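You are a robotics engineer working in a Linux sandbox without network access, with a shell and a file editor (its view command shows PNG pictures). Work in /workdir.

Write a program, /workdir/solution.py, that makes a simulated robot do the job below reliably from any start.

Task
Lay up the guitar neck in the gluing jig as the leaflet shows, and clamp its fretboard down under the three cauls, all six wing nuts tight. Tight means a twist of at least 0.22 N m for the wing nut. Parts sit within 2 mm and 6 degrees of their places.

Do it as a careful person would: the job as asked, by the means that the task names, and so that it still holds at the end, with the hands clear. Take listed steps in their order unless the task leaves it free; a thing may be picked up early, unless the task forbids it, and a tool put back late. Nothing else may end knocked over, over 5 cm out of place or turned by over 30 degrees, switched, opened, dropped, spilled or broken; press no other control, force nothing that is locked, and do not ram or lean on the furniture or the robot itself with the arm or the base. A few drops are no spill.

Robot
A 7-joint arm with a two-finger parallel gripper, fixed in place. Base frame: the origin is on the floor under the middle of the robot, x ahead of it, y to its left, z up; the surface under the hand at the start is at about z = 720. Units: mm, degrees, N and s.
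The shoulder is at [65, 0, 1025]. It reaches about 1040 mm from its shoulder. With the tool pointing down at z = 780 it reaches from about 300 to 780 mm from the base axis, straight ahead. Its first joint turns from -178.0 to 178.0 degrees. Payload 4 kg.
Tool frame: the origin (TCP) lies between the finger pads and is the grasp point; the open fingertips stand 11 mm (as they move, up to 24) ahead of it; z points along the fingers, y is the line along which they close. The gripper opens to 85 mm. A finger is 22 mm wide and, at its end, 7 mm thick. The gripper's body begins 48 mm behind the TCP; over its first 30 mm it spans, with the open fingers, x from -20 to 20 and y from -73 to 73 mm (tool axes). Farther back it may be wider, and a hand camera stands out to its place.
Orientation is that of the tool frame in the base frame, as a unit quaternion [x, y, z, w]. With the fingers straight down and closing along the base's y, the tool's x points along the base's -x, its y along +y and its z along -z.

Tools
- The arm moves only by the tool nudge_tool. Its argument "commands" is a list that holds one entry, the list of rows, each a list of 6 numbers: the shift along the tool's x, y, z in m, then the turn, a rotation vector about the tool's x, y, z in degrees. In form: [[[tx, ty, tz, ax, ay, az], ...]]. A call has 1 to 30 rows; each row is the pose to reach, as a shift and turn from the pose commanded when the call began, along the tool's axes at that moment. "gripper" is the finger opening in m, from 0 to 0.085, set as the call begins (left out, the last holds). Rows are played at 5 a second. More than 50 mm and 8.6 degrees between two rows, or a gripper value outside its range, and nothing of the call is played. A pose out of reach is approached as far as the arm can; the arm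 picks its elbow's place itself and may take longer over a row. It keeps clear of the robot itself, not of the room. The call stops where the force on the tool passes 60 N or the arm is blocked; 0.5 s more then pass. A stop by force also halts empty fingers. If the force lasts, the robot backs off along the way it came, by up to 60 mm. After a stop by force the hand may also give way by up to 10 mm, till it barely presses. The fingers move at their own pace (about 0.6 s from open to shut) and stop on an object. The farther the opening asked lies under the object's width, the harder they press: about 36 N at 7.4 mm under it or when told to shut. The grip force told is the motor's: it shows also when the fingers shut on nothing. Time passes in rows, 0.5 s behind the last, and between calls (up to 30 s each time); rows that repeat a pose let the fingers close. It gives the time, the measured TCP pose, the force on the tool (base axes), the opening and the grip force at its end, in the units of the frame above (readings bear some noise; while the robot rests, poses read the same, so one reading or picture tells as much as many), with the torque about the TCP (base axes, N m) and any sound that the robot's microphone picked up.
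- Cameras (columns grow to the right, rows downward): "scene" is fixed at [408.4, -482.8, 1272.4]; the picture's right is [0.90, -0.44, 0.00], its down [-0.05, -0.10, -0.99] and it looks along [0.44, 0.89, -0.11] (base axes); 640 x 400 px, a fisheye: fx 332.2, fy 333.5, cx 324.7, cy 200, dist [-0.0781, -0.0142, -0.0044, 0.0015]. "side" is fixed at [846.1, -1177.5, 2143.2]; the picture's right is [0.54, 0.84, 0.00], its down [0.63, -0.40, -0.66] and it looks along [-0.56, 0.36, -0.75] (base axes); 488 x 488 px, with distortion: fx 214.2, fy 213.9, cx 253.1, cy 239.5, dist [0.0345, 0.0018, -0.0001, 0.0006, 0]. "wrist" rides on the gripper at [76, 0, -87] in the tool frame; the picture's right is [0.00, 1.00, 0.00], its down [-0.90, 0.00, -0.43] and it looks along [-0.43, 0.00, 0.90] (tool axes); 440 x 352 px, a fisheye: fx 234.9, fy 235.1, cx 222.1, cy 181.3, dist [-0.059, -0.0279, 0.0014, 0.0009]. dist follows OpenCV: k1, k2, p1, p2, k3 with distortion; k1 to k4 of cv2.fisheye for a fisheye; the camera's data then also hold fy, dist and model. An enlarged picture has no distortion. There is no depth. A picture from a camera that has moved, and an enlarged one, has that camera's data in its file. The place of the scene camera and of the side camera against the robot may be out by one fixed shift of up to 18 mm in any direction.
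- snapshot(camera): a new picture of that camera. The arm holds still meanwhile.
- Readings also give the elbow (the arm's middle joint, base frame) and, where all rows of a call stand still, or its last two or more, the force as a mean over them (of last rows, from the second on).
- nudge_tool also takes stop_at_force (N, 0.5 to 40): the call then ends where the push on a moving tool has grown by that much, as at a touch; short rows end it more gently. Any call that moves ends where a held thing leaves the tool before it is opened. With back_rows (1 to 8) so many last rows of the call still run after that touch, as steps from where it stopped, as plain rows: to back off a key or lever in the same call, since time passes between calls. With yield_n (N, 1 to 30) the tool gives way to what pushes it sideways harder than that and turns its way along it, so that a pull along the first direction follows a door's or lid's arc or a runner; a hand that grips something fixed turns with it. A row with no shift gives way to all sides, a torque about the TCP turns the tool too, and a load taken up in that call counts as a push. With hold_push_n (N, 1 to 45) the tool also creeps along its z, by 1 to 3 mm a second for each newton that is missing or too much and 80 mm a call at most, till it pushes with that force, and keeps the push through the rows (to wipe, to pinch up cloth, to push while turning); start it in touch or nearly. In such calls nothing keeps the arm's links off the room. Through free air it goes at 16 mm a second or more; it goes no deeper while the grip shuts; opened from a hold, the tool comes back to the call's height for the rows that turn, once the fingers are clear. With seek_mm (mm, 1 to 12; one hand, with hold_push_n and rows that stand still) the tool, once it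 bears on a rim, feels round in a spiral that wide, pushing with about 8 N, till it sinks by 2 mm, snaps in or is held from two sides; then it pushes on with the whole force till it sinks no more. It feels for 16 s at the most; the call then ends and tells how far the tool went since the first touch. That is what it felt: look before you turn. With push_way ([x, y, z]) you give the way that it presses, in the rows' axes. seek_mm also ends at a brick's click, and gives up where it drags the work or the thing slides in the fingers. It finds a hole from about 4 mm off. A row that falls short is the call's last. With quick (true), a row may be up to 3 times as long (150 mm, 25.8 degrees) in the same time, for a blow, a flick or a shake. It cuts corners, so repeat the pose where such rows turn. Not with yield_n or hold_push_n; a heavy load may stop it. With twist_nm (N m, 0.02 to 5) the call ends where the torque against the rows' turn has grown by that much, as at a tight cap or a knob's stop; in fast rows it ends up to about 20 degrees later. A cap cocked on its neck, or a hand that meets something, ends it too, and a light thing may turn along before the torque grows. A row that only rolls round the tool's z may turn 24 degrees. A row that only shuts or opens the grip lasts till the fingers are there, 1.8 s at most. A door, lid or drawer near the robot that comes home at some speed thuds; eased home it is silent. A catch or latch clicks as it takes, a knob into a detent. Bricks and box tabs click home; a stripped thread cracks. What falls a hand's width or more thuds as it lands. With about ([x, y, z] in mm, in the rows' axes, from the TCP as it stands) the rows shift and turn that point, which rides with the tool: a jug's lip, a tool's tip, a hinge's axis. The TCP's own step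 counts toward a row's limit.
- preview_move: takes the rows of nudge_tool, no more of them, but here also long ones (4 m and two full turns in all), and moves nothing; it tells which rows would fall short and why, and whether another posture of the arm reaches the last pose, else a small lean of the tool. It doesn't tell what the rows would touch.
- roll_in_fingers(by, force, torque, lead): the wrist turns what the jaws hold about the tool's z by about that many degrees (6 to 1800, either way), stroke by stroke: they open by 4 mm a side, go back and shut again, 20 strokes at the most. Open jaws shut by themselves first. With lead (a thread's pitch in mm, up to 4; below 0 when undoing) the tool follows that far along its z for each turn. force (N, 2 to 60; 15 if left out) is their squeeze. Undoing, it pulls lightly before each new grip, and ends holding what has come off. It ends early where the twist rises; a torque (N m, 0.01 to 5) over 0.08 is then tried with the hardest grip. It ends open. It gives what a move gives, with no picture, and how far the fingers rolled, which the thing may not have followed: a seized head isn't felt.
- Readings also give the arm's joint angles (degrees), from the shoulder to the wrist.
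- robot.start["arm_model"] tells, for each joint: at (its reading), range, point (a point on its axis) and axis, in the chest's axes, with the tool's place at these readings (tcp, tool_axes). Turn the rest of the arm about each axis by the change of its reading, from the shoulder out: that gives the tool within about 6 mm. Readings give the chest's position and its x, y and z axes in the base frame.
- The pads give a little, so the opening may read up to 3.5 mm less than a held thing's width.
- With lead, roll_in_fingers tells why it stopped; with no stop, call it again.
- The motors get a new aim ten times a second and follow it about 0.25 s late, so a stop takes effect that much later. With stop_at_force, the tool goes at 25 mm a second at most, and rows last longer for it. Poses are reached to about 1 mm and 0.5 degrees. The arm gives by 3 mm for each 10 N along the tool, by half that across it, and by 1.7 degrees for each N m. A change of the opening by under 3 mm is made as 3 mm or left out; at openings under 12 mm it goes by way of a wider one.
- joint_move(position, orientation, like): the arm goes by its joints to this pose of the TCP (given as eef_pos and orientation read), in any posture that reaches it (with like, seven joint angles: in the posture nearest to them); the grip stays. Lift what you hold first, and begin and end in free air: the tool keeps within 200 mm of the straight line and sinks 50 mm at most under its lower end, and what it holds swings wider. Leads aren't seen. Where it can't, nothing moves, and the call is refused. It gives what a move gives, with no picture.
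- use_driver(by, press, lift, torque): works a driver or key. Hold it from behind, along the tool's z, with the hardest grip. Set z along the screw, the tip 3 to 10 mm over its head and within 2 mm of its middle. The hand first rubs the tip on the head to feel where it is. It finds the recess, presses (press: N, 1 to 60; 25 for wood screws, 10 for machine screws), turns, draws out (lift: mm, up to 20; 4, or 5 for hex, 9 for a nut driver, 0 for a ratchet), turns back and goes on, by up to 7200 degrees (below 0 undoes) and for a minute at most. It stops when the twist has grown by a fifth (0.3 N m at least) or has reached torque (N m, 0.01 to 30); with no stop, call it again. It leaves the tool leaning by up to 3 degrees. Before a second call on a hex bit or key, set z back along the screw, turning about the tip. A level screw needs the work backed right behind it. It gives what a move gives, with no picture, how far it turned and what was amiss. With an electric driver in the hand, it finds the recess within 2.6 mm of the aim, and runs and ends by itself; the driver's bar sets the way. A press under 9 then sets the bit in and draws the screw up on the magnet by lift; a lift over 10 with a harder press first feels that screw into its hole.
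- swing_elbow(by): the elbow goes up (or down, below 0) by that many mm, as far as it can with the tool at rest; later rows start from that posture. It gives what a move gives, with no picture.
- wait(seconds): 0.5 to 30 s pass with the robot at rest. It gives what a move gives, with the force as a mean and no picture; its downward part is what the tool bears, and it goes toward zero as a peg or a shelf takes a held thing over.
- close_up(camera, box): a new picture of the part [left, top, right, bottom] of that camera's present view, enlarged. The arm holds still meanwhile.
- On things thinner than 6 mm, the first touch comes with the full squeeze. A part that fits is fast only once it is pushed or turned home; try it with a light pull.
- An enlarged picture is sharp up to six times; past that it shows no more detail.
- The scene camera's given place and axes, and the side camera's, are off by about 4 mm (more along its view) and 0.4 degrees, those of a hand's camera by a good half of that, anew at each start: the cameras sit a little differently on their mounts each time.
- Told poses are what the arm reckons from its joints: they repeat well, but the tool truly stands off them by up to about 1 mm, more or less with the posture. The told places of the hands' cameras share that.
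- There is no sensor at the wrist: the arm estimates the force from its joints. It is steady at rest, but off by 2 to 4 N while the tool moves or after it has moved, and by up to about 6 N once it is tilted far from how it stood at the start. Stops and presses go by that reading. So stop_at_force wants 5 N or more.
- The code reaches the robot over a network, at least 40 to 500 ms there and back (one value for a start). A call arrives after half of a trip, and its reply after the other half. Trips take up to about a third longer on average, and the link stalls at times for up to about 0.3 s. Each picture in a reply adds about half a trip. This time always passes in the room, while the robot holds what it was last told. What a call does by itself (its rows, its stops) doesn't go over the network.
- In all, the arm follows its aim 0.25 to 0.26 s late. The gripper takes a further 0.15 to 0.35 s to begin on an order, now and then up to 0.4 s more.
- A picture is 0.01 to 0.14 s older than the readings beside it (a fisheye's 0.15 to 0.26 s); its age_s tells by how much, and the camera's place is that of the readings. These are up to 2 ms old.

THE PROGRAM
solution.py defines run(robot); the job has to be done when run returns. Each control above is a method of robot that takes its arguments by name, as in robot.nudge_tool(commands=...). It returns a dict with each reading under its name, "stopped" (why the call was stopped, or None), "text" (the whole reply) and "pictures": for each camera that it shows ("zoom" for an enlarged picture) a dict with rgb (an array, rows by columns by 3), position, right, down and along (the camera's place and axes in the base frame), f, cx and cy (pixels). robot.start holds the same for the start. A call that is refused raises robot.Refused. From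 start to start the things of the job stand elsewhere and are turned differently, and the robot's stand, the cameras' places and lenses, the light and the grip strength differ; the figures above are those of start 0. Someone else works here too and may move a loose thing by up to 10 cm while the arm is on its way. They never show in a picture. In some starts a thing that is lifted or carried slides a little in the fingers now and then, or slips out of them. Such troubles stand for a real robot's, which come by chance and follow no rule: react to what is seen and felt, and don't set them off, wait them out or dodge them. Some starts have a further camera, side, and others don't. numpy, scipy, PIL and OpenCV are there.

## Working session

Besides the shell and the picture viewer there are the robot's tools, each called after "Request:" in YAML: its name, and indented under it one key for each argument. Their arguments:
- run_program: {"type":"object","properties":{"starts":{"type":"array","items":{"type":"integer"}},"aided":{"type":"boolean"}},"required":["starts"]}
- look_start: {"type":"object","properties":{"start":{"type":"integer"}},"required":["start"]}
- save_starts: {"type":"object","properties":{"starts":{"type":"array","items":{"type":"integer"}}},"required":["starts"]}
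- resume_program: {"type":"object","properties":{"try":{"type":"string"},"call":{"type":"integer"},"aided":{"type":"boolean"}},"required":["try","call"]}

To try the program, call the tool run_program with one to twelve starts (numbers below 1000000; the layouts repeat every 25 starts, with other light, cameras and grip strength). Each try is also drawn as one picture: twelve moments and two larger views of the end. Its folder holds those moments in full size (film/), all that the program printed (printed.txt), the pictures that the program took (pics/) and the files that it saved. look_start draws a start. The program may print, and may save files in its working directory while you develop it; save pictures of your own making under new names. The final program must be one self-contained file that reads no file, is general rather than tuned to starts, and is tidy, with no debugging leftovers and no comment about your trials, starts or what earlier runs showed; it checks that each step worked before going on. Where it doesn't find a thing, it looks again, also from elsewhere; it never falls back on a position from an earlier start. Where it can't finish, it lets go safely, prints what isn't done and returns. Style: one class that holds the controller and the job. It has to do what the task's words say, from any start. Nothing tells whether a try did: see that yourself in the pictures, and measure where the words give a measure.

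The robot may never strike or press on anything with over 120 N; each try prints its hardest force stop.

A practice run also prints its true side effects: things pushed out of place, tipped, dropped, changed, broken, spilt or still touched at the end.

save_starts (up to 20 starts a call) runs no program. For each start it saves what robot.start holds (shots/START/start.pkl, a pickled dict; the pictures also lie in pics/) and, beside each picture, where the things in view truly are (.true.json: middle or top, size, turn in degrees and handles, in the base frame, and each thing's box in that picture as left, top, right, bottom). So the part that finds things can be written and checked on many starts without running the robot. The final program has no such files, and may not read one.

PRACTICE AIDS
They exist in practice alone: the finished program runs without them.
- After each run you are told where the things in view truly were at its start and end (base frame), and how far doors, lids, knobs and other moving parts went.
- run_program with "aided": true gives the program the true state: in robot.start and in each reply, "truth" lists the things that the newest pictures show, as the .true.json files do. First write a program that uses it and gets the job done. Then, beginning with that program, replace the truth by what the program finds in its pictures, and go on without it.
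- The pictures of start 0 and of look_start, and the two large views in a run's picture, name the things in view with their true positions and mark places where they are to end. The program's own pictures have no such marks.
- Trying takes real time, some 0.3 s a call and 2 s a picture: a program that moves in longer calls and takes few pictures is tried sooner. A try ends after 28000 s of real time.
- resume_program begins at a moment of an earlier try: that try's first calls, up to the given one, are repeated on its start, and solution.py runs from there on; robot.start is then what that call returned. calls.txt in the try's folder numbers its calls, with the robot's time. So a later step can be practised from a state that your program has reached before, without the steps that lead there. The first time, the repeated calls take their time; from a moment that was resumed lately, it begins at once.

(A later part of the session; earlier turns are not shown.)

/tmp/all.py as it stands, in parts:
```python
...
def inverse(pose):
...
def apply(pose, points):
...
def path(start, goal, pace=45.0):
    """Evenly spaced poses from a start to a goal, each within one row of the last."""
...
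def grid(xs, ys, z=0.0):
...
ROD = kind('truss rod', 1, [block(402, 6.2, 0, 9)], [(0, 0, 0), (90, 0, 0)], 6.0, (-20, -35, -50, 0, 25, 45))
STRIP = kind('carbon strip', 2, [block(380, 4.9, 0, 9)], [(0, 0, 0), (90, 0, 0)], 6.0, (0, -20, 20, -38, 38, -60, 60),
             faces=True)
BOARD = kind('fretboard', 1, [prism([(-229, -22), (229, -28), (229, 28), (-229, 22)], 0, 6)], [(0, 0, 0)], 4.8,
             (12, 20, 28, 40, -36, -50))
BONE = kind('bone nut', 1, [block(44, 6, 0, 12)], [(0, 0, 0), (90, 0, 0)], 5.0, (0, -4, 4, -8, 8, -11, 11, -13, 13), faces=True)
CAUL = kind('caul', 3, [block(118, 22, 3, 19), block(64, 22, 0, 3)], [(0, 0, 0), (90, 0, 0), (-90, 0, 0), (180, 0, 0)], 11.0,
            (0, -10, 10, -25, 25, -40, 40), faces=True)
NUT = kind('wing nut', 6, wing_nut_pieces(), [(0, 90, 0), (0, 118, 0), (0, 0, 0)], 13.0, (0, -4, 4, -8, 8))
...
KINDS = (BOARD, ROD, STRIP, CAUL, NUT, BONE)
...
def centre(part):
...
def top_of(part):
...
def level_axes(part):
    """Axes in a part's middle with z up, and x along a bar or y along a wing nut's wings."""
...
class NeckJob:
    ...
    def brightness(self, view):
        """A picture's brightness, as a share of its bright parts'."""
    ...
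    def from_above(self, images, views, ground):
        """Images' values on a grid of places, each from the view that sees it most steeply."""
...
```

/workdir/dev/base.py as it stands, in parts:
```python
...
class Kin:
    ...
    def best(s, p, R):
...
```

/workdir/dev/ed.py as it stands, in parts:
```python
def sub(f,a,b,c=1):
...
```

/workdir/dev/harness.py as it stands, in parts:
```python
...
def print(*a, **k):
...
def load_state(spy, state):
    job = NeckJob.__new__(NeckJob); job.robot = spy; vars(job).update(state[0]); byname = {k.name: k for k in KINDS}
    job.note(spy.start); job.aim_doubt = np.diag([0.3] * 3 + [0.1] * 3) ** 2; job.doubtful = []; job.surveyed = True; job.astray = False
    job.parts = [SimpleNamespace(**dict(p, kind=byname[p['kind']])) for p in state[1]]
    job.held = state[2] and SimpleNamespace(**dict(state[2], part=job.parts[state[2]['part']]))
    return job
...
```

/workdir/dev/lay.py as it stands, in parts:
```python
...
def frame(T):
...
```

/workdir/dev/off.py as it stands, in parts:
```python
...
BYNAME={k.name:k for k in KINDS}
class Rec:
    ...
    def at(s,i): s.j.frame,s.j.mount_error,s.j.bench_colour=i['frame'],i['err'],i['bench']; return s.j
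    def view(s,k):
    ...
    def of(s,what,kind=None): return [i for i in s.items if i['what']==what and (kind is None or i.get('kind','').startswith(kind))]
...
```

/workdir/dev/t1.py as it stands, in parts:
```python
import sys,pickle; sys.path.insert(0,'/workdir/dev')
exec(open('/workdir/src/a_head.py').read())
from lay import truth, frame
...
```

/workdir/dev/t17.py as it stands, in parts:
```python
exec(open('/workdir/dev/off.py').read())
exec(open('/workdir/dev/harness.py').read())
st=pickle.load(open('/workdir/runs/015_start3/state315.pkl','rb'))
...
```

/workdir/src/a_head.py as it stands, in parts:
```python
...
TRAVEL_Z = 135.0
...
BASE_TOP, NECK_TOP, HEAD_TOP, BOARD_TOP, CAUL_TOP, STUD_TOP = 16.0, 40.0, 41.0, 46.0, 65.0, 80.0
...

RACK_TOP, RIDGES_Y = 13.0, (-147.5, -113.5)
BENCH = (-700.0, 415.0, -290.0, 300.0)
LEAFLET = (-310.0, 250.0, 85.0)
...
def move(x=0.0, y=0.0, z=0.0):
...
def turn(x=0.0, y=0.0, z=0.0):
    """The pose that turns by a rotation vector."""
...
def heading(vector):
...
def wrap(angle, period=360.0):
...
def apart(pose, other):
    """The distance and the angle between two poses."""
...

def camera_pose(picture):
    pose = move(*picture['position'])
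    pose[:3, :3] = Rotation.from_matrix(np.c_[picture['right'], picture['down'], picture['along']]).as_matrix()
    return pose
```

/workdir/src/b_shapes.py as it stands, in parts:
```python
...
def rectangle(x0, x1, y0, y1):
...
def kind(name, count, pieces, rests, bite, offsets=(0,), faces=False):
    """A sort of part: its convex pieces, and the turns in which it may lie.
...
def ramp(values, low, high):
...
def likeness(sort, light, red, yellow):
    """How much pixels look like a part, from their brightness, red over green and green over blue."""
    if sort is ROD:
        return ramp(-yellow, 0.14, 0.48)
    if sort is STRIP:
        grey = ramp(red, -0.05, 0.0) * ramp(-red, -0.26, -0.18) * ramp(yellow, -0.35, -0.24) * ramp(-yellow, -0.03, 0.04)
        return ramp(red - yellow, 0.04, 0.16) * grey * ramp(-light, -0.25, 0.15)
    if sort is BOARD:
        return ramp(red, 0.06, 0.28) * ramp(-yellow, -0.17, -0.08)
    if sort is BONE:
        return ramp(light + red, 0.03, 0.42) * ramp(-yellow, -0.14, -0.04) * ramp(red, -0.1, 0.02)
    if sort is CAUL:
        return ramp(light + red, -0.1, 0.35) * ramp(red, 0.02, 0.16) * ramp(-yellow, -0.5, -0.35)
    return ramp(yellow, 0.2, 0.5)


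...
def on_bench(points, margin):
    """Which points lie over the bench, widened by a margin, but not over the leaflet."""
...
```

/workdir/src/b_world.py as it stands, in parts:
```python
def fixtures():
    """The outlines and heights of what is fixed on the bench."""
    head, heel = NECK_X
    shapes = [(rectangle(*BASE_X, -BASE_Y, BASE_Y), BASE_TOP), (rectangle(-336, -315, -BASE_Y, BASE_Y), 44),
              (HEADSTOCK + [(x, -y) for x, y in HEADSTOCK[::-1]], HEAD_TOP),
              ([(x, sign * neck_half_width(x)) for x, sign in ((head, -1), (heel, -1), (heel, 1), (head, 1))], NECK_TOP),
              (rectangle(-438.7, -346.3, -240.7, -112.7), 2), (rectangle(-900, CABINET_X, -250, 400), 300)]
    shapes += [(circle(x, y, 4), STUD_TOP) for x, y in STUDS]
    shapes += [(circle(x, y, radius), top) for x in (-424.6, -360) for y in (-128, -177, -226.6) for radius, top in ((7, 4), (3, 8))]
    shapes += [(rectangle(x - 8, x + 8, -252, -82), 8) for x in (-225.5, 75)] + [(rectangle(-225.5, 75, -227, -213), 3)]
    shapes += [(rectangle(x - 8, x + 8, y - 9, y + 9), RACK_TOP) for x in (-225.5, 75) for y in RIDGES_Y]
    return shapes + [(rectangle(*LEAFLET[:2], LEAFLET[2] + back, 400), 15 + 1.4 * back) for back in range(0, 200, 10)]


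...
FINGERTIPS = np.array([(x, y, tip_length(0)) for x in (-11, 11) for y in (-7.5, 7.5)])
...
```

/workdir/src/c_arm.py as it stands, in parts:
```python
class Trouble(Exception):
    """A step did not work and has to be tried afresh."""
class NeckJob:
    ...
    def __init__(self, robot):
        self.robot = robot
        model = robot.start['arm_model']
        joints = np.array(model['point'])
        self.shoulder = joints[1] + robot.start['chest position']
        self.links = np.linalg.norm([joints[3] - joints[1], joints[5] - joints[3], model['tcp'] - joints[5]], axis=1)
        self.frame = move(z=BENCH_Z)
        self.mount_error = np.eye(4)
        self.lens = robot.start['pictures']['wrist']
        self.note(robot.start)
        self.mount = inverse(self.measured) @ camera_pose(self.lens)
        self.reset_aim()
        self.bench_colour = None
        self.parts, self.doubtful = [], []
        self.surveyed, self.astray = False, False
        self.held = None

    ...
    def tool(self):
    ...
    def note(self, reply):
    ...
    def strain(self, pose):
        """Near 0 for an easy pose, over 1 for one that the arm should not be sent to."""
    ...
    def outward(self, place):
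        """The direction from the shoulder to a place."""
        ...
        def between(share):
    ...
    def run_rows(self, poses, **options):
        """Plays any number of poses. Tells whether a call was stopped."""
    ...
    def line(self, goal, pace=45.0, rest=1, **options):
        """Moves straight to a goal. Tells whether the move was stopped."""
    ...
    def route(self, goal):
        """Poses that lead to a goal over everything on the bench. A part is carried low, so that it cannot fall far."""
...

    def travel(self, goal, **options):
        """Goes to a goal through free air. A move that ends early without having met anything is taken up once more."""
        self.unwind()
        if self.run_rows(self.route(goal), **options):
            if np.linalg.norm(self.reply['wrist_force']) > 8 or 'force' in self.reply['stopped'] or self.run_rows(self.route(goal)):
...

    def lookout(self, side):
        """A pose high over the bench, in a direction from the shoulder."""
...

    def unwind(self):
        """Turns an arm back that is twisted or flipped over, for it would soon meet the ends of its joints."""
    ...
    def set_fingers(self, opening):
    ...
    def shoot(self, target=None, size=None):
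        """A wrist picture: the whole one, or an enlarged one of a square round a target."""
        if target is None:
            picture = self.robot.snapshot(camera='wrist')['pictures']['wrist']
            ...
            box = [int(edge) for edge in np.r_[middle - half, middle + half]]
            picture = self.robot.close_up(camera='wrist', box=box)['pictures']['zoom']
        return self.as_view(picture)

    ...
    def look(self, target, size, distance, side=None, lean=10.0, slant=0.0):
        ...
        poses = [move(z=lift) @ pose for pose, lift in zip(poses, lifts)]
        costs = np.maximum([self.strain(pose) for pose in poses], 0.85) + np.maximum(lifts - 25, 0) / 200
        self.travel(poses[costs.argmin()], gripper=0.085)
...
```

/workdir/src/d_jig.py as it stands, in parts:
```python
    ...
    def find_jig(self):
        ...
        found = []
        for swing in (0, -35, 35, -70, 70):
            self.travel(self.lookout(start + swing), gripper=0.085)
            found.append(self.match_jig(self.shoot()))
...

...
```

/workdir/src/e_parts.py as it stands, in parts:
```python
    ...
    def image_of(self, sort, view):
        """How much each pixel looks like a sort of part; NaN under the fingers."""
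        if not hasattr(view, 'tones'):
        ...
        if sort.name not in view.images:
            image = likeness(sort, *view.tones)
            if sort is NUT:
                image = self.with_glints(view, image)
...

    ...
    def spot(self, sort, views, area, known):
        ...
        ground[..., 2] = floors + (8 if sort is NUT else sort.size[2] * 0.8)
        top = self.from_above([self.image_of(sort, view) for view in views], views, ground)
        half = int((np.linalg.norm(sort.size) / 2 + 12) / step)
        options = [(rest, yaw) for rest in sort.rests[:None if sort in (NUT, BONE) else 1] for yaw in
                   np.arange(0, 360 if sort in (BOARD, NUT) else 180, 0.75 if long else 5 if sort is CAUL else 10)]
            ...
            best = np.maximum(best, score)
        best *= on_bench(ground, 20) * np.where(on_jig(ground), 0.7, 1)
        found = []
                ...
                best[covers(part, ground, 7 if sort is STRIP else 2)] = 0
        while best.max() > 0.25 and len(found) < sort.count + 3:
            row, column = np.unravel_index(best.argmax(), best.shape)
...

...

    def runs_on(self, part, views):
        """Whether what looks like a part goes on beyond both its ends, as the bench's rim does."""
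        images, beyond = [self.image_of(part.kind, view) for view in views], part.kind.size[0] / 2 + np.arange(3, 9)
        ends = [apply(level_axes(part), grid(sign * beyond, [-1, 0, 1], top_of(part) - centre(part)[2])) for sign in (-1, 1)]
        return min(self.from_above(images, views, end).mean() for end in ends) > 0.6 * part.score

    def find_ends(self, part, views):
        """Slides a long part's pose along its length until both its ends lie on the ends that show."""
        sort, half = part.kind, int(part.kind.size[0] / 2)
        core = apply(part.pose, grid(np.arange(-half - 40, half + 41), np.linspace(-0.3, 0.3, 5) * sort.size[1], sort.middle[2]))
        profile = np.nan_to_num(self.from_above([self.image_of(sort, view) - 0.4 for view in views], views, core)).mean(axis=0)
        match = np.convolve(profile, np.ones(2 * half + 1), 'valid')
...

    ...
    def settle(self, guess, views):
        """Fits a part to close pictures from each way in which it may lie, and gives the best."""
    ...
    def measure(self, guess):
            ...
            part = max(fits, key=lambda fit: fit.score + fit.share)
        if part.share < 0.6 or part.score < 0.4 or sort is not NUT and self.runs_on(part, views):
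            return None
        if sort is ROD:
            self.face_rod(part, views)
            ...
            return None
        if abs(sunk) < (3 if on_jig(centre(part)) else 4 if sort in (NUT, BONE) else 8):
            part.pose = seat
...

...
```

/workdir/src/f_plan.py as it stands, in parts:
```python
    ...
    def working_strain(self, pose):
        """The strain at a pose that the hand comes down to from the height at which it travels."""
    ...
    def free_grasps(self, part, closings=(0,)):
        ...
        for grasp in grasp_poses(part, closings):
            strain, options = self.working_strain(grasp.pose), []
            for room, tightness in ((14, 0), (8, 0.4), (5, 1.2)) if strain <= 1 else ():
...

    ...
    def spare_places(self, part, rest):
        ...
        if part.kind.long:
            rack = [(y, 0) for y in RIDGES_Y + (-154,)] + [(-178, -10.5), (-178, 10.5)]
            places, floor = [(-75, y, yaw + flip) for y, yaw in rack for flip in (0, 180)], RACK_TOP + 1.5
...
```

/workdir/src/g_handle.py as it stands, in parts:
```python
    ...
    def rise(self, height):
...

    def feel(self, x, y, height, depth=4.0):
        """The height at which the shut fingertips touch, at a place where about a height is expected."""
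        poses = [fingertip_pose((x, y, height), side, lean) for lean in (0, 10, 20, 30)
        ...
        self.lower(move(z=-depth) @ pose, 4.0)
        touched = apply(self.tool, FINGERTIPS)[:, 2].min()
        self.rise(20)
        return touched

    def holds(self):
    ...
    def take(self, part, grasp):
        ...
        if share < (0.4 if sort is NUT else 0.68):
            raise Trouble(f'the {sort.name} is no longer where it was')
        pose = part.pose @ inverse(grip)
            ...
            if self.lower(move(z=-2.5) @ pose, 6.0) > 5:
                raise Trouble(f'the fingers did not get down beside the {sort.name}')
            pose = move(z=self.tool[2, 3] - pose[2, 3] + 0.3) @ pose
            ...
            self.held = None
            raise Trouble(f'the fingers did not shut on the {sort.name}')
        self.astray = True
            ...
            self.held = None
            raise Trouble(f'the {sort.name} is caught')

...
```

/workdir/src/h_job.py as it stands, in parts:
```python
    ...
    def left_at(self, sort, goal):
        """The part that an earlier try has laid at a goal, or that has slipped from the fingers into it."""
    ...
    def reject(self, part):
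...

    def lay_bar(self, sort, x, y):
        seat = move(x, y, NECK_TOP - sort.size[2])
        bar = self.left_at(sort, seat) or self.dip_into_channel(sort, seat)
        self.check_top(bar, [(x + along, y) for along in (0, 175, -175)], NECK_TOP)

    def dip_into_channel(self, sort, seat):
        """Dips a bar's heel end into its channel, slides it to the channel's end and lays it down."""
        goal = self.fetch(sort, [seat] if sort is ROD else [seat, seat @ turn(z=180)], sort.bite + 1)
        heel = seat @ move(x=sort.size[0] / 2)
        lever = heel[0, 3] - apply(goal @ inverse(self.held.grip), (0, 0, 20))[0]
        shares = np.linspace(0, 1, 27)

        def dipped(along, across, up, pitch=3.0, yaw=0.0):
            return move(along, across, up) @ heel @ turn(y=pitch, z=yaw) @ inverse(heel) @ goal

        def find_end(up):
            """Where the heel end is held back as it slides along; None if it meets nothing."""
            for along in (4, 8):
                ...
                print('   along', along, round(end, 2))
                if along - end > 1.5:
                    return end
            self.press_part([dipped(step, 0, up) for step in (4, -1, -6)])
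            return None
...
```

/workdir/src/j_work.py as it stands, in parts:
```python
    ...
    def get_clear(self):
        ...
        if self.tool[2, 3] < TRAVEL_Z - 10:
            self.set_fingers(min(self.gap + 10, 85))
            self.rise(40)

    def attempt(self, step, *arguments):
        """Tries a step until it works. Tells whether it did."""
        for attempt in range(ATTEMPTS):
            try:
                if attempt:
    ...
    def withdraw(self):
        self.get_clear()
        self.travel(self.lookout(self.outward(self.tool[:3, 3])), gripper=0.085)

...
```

```bash
cd /workdir/dev; cat > t50.py <<'EOF'
from off import *
import os
from multiprocessing import Pool
TN={'truss rod':ROD,'carbon strip':STRIP,'slotted fretboard':BOARD,'bone nut':BONE,'cork-faced caul':CAUL,'wing nut':NUT}
def one(run):
    R=Rec(run); out=[]
    for i in R.of('settle'):
        j=R.at(i); sort=BYNAME[i['kind']]; p=SimpleNamespace(kind=sort,pose=i['result'])
        if sort is NUT or i['share']<0.6: continue
        T=[apply(inverse(j.frame),t['centre']) for k in i['views'] for t in R.V[k]['truth'] if TN.get(t['name']) is sort]
        real=bool(T) and min(np.linalg.norm(t-centre(p)) for t in T)<(14 if sort is ROD else 6)
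        V=[R.view(k) for k in i['views']]
        def colour(xs):
            ground=apply(level_axes(p),grid(xs,[-1,0,1],top_of(p)-centre(p)[2]))
            return np.array([j.from_above([v.log[...,c] for v in V],V,ground).mean() for c in range(3)])
        st=np.arange(2,5); h=sort.size[0]/2
        d=sorted(abs(colour(s*(h-st))-colour(s*(h+st))).max() for s in (-1,1))
        out.append((sort.name,real,round(float(d[0]),2),round(float(d[1]),2),run,i['call'],round(i['share'],2),round(float(i['score']),2),centre(p).round().tolist()))
    return out
runs=sorted(r for r in os.listdir('/workdir/runs') if r[:3] in('027','036','049','039','041','043') and os.path.exists(f'/workdir/runs/{r}/rec.pkl') and r!='049_start21')
with Pool(2) as P: res=sum(P.map(one,runs),[])
for k in KINDS:
    print(k.name)
    for o in sorted(r for r in res if r[0]==k.name and r[1])[:3]: print('  ',*o[1:])
    for o in sorted(r for r in res if r[0]==k.name and not r[1])[::-1][:8]: print('  ',*o[1:])
EOF
time python3 t50.py
```

```text
fretboard
   True 0.58 0.83 049_start18 136 0.88 0.88 [-75.0, -220.0, 12.0]
   True 0.59 0.76 027_start29 190 0.91 0.88 [-74.0, -220.0, 11.0]
   True 0.59 0.78 027_start34 221 0.99 0.9 [-75.0, -220.0, 11.0]
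truss rod
   True 0.42 0.65 027_start33 53 0.84 0.85 [-66.0, -164.0, 13.0]
   True 0.42 0.8 027_start36 52 0.85 0.79 [-66.0, -164.0, 15.0]
   True 0.43 0.68 036_start51 51 0.82 0.82 [-66.0, -164.0, 12.0]
   False 0.59 0.95 043_start50 386 0.95 0.89 [-75.0, -116.0, 13.0]
   False 0.59 0.95 043_start50 315 0.92 0.89 [-75.0, -118.0, 14.0]
   False 0.58 0.98 043_start50 532 0.89 0.9 [-74.0, -117.0, 14.0]
   False 0.58 0.97 043_start50 274 0.89 0.88 [-75.0, -117.0, 13.0]
   False 0.58 0.96 043_start50 234 0.9 0.89 [-74.0, -119.0, 13.0]
   False 0.58 0.94 043_start50 468 0.92 0.89 [-75.0, -117.0, 14.0]
   False 0.58 0.92 043_start50 508 0.89 0.88 [-74.0, -117.0, 13.0]
   False 0.57 0.91 043_start50 426 0.93 0.89 [-74.0, -117.0, 13.0]
carbon strip
   True 0.07 0.58 027_start25 88 0.81 0.5 [-75.0, -96.0, 10.0]
   True 0.08 0.48 027_start35 197 0.78 0.46 [-75.0, -96.0, 16.0]
   True 0.1 0.49 027_start36 298 0.75 0.49 [-74.0, -96.0, 19.0]
   False 0.65 0.71 036_start52 960 0.7 0.35 [-71.0, -97.0, 9.0]
   False 0.62 0.82 036_start52 768 0.73 0.36 [-71.0, -97.0, 9.0]
   False 0.61 0.85 036_start52 936 0.7 0.36 [-71.0, -97.0, 9.0]
   False 0.61 0.81 036_start52 864 0.7 0.35 [-71.0, -97.0, 9.0]
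   False 0.6 0.81 036_start52 424 0.72 0.37 [-71.0, -97.0, 9.0]
   False 0.59 0.89 036_start52 1152 0.67 0.36 [-71.0, -97.0, 9.0]
   False 0.59 0.8 036_start52 134 0.73 0.35 [-71.0, -97.0, 9.0]
   False 0.57 0.87 036_start52 448 0.76 0.36 [-71.0, -97.0, 9.0]
caul
   True 0.12 0.3 036_start50 253 0.98 0.37 [337.0, -239.0, 8.0]
   True 0.13 0.32 036_start50 233 0.92 0.38 [338.0, -238.0, 7.0]
   True 0.15 0.31 036_start50 297 0.97 0.4 [337.0, -239.0, 8.0]
   False 0.72 0.97 027_start32 188 0.91 0.82 [254.0, -183.0, 4.0]
   False 0.29 1.08 027_start30 357 0.89 0.74 [255.0, -184.0, 17.0]
   False 0.25 0.6 049_start15 477 0.86 0.37 [356.0, 8.0, 15.0]
   False 0.24 0.69 049_start15 256 0.92 0.31 [345.0, -177.0, 2.0]
   False 0.08 0.52 049_start15 397 0.64 0.45 [-326.0, -3.0, 34.0]
   False 0.07 0.63 049_start15 340 0.69 0.45 [-326.0, -3.0, 35.0]
   False 0.07 0.6 049_start15 482 0.68 0.48 [-325.0, -3.0, 35.0]
   False 0.04 0.47 049_start15 482 0.69 0.48 [-325.0, 3.0, 35.0]
wing nut
bone nut
   True 0.22 0.34 036_start50 174 1.0 0.6 [297.0, -170.0, 5.0]
   True 0.25 0.29 049_start18 392 0.91 0.48 [158.0, -282.0, 7.0]
   True 0.26 0.66 027_start30 271 0.96 0.66 [308.0, -173.0, 8.0]
   False 0.02 0.22 049_start18 333 0.79 0.43 [-178.0, -287.0, -7.0]
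   False 0.02 0.2 049_start18 407 0.8 0.42 [-178.0, -286.0, -5.0]
   False 0.02 0.2 049_start18 188 0.8 0.42 [-178.0, -286.0, -6.0]
   False 0.01 0.05 049_start18 407 0.81 0.42 [-139.0, -286.0, -5.0]
   False 0.01 0.04 049_start18 333 0.81 0.43 [-136.0, -287.0, -7.0]
   False 0.01 0.04 049_start18 188 0.82 0.42 [-139.0, -286.0, -6.0]
   False 0.01 0.02 036_start50 152 0.82 0.5 [-66.0, -286.0, -3.0]
   False 0.01 0.01 049_start18 236 0.8 0.46 [-44.0, -286.0, -4.0]
real	0m8.928s
user	0m11.379s
sys	0m1.559s
```

```bash
cd /workdir/dev; python3 - <<'EOF'
from ed import *
# --- rack
sub('a_head.py',"RACK_TOP, RIDGES_Y = 13.0, (-147.5, -113.5)\nBENCH = (-700.0, 415.0, -290.0, 300.0)",
"RACK_TOP, RACK_TEETH = 13.0, ((-177.0, -172.5), (-156.5, -138.5), (-122.5, -104.5), (-87.5, -82.0))\nBENCH = (-675.0, 423.0, -290.0, 300.0)")
sub('b_world.py',"    shapes += [(rectangle(x - 8, x + 8, y - 9, y + 9), RACK_TOP) for x in (-225.5, 75) for y in RIDGES_Y]",
"    shapes += [(rectangle(x - 8, x + 8, *tooth), RACK_TOP) for x in (-225.5, 75) for tooth in RACK_TEETH]")
sub('f_plan.py',"rack = [(y, 0) for y in RIDGES_Y + (-154,)] + [(-178, -10.5), (-178, 10.5)]","rack = [(-147.5, 0), (-113.5, 0), (-154, 0), (-178, -10.5), (-178, 10.5)]")
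# --- exposure
sub('c_arm.py','''        """A wrist picture: the whole one, or an enlarged one of a square round a target."""
''','''        """A wrist picture: the whole one, or an enlarged one of a square round a target, taken again if it is washed out."""
''')
sub('c_arm.py','''            picture = self.robot.close_up(camera='wrist', box=box)['pictures']['zoom']
''','''            pictures = []
            while len(pictures) < 4 and all(washed_out(picture) > 0.25 for picture in pictures):
                pictures.append(self.robot.close_up(camera='wrist', box=box)['pictures']['zoom'])
            picture = min(pictures, key=washed_out)
''')
sub('a_head.py','''def camera_pose(picture):''','''def washed_out(picture):
    """The share of a picture that is close to full brightness."""
    return (picture['rgb'].max(axis=-1) > 235).mean()


def camera_pose(picture):''')
sub('b_shapes.py',"ramp(light + red, -0.1, 0.35) * ramp(red, 0.02, 0.16) * ramp(-yellow, -0.5, -0.35)",
 "ramp(light + red, -0.1, 0.35) * ramp(np.minimum(red + yellow / 2, 4 * red + 0.15), 0.03, 0.22) * ramp(-yellow, -0.5, -0.35)")
sub('e_parts.py','''            image = likeness(sort, *view.tones)
''','''            light, red, yellow = view.tones
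            clipped = ramp(np.exp(view.log[..., 0]) - 8, 235, 254)
            image = likeness(sort, light + 0.15 * clipped, red, yellow)
''')
sub('e_parts.py','''        """How much each pixel looks like a sort of part; NaN under the fingers."""''',
'''        """How much each pixel looks like a sort of part; NaN under the fingers. Clipped pixels are brighter than they read."""''')
# --- spotting
sub('e_parts.py',"        top = self.from_above([self.image_of(sort, view) for view in views], views, ground)\n        half =",
"        top = self.from_above([self.image_of(sort, view) for view in views], views, ground)\n        top *= on_bench(ground, 3 if sort is CAUL else 30)\n        half =")
sub('e_parts.py',"best *= on_bench(ground, 20) *","best *= on_bench(ground, 12) *")
sub('e_parts.py',"while best.max() > 0.25 and","while best.max() > 0.2 and")
between('e_parts.py',"    def runs_on(self, part, views):","    def find_ends",'''    def runs_on(self, part, views):
        """Whether the colour of what looks like a part goes on beyond its ends, as that of the bench's rim does."""
        def colour(xs):
            patch = apply(level_axes(part), grid(xs, [-1, 0, 1], top_of(part) - centre(part)[2]))
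            return np.array([self.from_above([view.log[..., band] for view in views], views, patch).mean() for band in range(3)])

        half, near = part.kind.size[0] / 2, np.arange(2, 5)
        head, tail = (abs(colour(sign * (half - near)) - colour(sign * (half + near))).max() for sign in (-1, 1))
        return np.sqrt(head * tail) < 0.11

''')
sub('e_parts.py',"        if part.share < 0.6 or part.score < 0.4 or sort is not NUT and self.runs_on(part, views):\n            return None\n",
"        if part.share < 0.6 or part.score < np.interp(part.share, (0.6, 0.9), (0.4, 0.2)):\n            return None\n        if sort is not NUT and self.runs_on(part, views):\n            return None\n")
sub('e_parts.py',"4 if sort in (NUT, BONE) else 8):","4 if sort in (NUT, BONE) else 8 if sort.long else 11):")
# --- failed poses
sub('c_arm.py',"        self.parts, self.doubtful = [], []\n","        self.parts, self.doubtful, self.failed = [], [], []\n")
between('c_arm.py',"    def travel(self, goal, **options):","    def lookout",'''    def failure(self, pose, reason):
        """Notes a pose of the hand that has not worked, so that the next try chooses another."""
        self.failed.append(pose)
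        return Trouble(reason)

    def has_failed(self, pose):
        """Whether the fingertips have already failed at about this place, turned about this way."""
        return any(np.linalg.norm(apply(pose - other, (0, 0, 20))[:2]) < 6 and pose[:3, 1] @ other[:3, 1] > 0.97
                   for other in self.failed)

    def travel(self, goal, **options):
        """Goes to a goal through free air. A move that ends early without having met anything is taken up once more."""
        self.unwind()
        stopped = self.run_rows(self.route(goal), **options)
        if stopped and np.linalg.norm(self.reply['wrist_force']) < 8 and 'force' not in self.reply['stopped']:
            if 'body' in self.reply['stopped']:
                self.swing_ahead()
            stopped = self.run_rows(self.route(goal), **options)
        if stopped:
            raise self.failure(goal, 'the arm was stopped on its way')
        if abs(self.reply['joint angles'][2]) > 40:
            self.note(self.robot.swing_elbow(by=200))
        for _ in range(3):
            if (apart(self.tool, goal) > (1.5, 0.7)).any():
                self.line(goal, rest=2)
        if (apart(self.tool, goal) > (4, 2)).any():
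            raise self.failure(goal, 'the arm did not reach its goal')

    def swing_ahead(self):
        """Swings a raised arm toward the robot's front, away from the mast at its side."""
        if self.tool[2, 3] > TRAVEL_Z - 25:
            pivot = inverse(self.frame) @ move(*self.shoulder)
            self.line(pivot @ turn(z=-12 * np.sign(self.measured[1, 3])) @ inverse(pivot) @ self.aim)

''')
sub('c_arm.py',"        costs = np.maximum([self.strain(pose) for pose in poses], 0.85)","        costs = np.maximum([self.strain(pose) + self.has_failed(pose) for pose in poses], 0.85)")
sub('f_plan.py',"            strain, options = self.working_strain(grasp.pose), []","            strain, options = self.working_strain(grasp.pose) + 2 * self.has_failed(grasp.pose), []")
sub('g_handle.py',"raise Trouble(f'the {sort.name} is no longer where it was')","raise self.failure(grasp.pose, f'the {sort.name} is no longer where it was')")
sub('g_handle.py',"raise Trouble(f'the fingers did not get down beside the {sort.name}')","raise self.failure(pose, f'the fingers did not get down beside the {sort.name}')",2)
sub('g_handle.py',"raise Trouble(f'the fingers did not shut on the {sort.name}')","raise self.failure(pose, f'the fingers did not shut on the {sort.name}')")
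sub('g_handle.py',"raise Trouble(f'the {sort.name} is caught')","raise self.failure(pose, f'the {sort.name} is caught')")
sub('j_work.py','''        """Tries a step until it works. Tells whether it did."""
''','''        """Tries a step until it works. Tells whether it did."""
        self.failed = []
''')
sub('j_work.py',"            self.set_fingers(min(self.gap + 10, 85))\n            self.rise(40)","            self.set_fingers(min(self.gap + 10, 85))\n            self.line(move(z=40) @ self.aim, 12.0)")
sub('j_work.py',"self.travel(self.lookout(self.outward(self.tool[:3, 3])), gripper=0.085)","self.travel(self.lookout(self.outward((0, 0))), gripper=0.085)")
sub('d_jig.py','''        for swing in (0, -35, 35, -70, 70):
            self.travel(self.lookout(start + swing), gripper=0.085)''','''        sides = heading(self.frame[0, :2]) + np.arange(-70, 71, 35)
        for side in sorted(sides, key=lambda side: abs(wrap(side - start))):
            self.travel(self.lookout(side), gripper=0.085)''')
# --- bars
sub('h_job.py','''                if along - end > 1.5:
                    return end
''','''                if end < -2.5:
                    break
                if along - end > 1.5:
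                    return end
''')
sub('h_job.py','''"""Where the heel end is held back as it slides along; None if it meets nothing."""''','''"""Where the heel end is held back as it slides along; None if it jams early or meets nothing."""''')
between('h_job.py',"    def lay_bar(self, sort, x, y):","    def dip_into_channel",'''    def lay_bar(self, sort, x, y):
        """Lays a bar in its channel. Where one end has stayed on the neck's top, the fingertips stroke it home."""
        seat = move(x, y, NECK_TOP - sort.size[2])
        bar = self.left_at(sort, seat) or self.dip_into_channel(sort, seat)
        for _ in range(3):
            head, middle, heel = (self.feel(x + along, y, NECK_TOP) - NECK_TOP for along in (-175, 0, 175))
            print('   feel', round(head, 1), round(middle, 1), round(heel, 1))
            if max(head, middle, heel) < 1.3:
                return
            if min(head, heel) > 2.5:
                break
            way = np.sign(head - heel)
            self.feel(x - 175 * way, y, NECK_TOP + max(head, heel), drag=12 * way)
        self.reject(bar)

''')
sub('g_handle.py','''    def feel(self, x, y, height, depth=4.0):
        """The height at which the shut fingertips touch, at a place where about a height is expected."""''','''    def feel(self, x, y, height, depth=4.0, drag=0.0):
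        """The height at which the shut fingertips touch, at a place where about a height is expected.

        With a drag, they then move that far along the jig while they press.
        """''')
sub('g_handle.py',"        touched = apply(self.tool, FINGERTIPS)[:, 2].min()\n","        touched = apply(self.tool, FINGERTIPS)[:, 2].min()\n        if drag:\n            self.line(move(x=drag) @ self.aim, 2.0, touching=True, stop_at_force=15)\n")
sub('/workdir/dev/harness.py',"job.doubtful = []; job.surveyed","job.doubtful = []; job.failed = []; job.surveyed")
EOF
grep -n "RIDGES_Y" ../src/*.py; cat > t51.py <<'EOF'
# re-run settle + acceptance on recorded close views with the present code
from off import *
import os
from multiprocessing import Pool
TN={'truss rod':ROD,'carbon strip':STRIP,'slotted fretboard':BOARD,'bone nut':BONE,'cork-faced caul':CAUL,'wing nut':NUT}
SORTS=[BYNAME[k] for k in sys.argv[1].split(',')]; PRE=sys.argv[2].split(',')
def one(run):
    R=Rec(run); out=[]; seen=set()
    for i in R.of('settle'):
        j=R.at(i); sort=BYNAME[i['kind']]
        if sort not in SORTS: continue
        key=(sort.name,tuple((centre(SimpleNamespace(kind=sort,pose=i['result']))[:2]/8).round()),round(i['score']*12))
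        if key in seen: continue
        seen.add(key); V=[R.view(k) for k in i['views']]; j.parts=[]
        p=j.settle(SimpleNamespace(kind=sort,pose=i['pose']),V)
        T=[apply(inverse(j.frame),t['centre']) for k in i['views'] for t in R.V[k]['truth'] if TN.get(t['name']) is sort]
        d=min((centre(p)-t for t in T),key=lambda d:np.linalg.norm(d[:2])) if T else np.ones(3)*99
        ok=p.share>=0.6 and p.score>=np.interp(p.share,(0.6,0.9),(0.4,0.2)) and (sort is NUT or not j.runs_on(p,V))
        out.append((sort.name,np.linalg.norm(d[:2])<(14 if sort is ROD else 6),ok,round(float(p.score),2),round(p.share,2),'was',round(float(i['score']),2),round(i['share'],2),run,i['call'],d.round(1),centre(p).round(),'tilt',round(np.degrees(np.arccos(min(p.pose[2,2],1))))))
    return out
runs=sorted(r for r in os.listdir('/workdir/runs') if r[:3] in PRE and os.path.exists(f'/workdir/runs/{r}/rec.pkl') and r!='049_start21')
with Pool(2) as P: res=sum(P.map(one,runs),[])
for k in SORTS:
    A=[r for r in res if r[0]==k.name and r[1]]; print(k.name,len(A),'true,',sum(r[2] for r in A),'accepted; xy err max',max(np.linalg.norm(r[10][:2]) for r in A if r[2]).round(1),'z err',np.percentile([r[10][2] for r in A if r[2]],[0,10,50,90,100]))
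    for o in sorted(A,key=lambda r:r[3]+r[4])[:6]: print('  ',*o[2:])
    for o in [r for r in res if r[0]==k.name and not r[1] and r[2]][:8]: print('  FALSE',*o[2:])
EOF
time python3 t51.py "caul,bone nut" 027,036,049
```

```text
caul 76 true, 75 accepted; xy err max 2.6 z err [-6.9  -2.7  -0.9   0.58  8.1 ]
   False 0.11 0.47 was 0.07 0.41 049_start15 336 [ 0.4 -0.7  0.2] [ 347. -178.    9.] tilt 0
   True 0.46 0.92 was 0.31 0.92 049_start15 256 [-1.1  0.8 -6.9] [ 345. -177.    2.] tilt 0
   True 0.47 1.0 was 0.37 0.98 036_start50 253 [ 1.4 -0.4 -1.1] [ 337. -239.    8.] tilt 0
   True 0.55 0.94 was 0.38 0.92 036_start50 233 [ 1.8  0.  -2.1] [ 338. -238.    7.] tilt 0
   True 0.52 1.0 was 0.32 1.0 049_start15 252 [ 1.1 -0.4 -0.1] [355.  10.   9.] tilt 0
   True 0.87 0.76 was 0.82 0.66 036_start57 226 [-1.6  2.1 -2.4] [ 327. -154.    7.] tilt 1
bone nut 32 true, 32 accepted; xy err max 1.9 z err [-2.6  -2.05 -0.35  1.09  3.9 ]
   True 0.59 0.92 was 0.49 0.9 049_start18 158 [ 1.  -1.3  0.1] [ 160. -282.    7.] tilt 0
   True 0.71 1.0 was 0.6 1.0 036_start50 174 [ 1.4 -0.2 -1.6] [ 297. -170.    5.] tilt 0
   True 0.82 0.93 was 0.81 0.93 027_start35 436 [-1.9 -0.1 -2.6] [ -79. -130.    4.] tilt 0
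   True 0.85 0.9 was 0.85 0.9 036_start56 152 [0.2 0.4 1.4] [ 386. -232.    8.] tilt 0
   True 0.89 0.87 was 0.89 0.87 027_start35 361 [ 0.2 -1.5  3.9] [280. -98.  10.] tilt 0
   True 0.89 0.88 was 0.89 0.88 027_start35 419 [-0.8 -0.6 -2.1] [ -88. -131.    2.] tilt 90
real	0m33.012s
user	0m47.416s
sys	0m1.416s
```

```bash
cd /workdir; ls; ls dev src; wc -l src/*.py; cat dev/build.sh
```

```text
__pycache__
dev
pics
runs
scan
shots
solution.py
src
start0
dev:
base.py
build.sh
cal.pkl
data.py
ed.py
exp_a.py
exp_b.py
exp_c.py
exp_d.py
exp_data.py
exp_e.py
exp_f.py
exp_g.py
exp_h.py
exp_i.py
final_1.py
geo.py
harness.py
lay.py
mkstate.py
mont.py
mv.sh
off.py
pics.py
pk.py
state.py
t1.py
t10.py
t11.py
t12.py
t13.py
t14.py
t15.py
t16.py
t17.py
t18.py
t19.py
t2.py
t20.py
t21.py
t22.py
t23.py
t24.py
t25.py
t26.py
t27.py
t28.py
t29.py
t3.py
t30.py
t31.py
t32.py
t33.py
t34.py
t35.py
t36.py
t37.py
t38.py
t39.py
t4.py
t40.py
t41.py
t42.py
t43.py
t44.py
t45.py
t46.py
t47.py
t48.py
t49.py
t5.py
t50.py
t51.py
t6.py
t7.py
t8.py
t9.py

src:
a_head.py
b_shapes.py
b_world.py
c_arm.py
d_fit.py
d_jig.py
e_parts.py
f_plan.py
g_handle.py
h_job.py
i_nuts.py
j_work.py
  146 src/a_head.py
  201 src/b_shapes.py
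  148 src/b_world.py
  257 src/c_arm.py
   86 src/d_fit.py
   77 src/d_jig.py
  255 src/e_parts.py
  137 src/f_plan.py
  134 src/g_handle.py
  162 src/h_job.py
  112 src/i_nuts.py
   68 src/j_work.py
 1783 total
#!/bin/bash
# build.sh [experiment]  -> solution.py
cd /workdir
if [ -z "$1" ]; then cat src/*.py | grep -v "print('   " > solution.py; else cat src/*.py dev/harness.py dev/state.py dev/$1.py > solution.py; fi
python3 -m py_compile solution.py; wc -l solution.py
```

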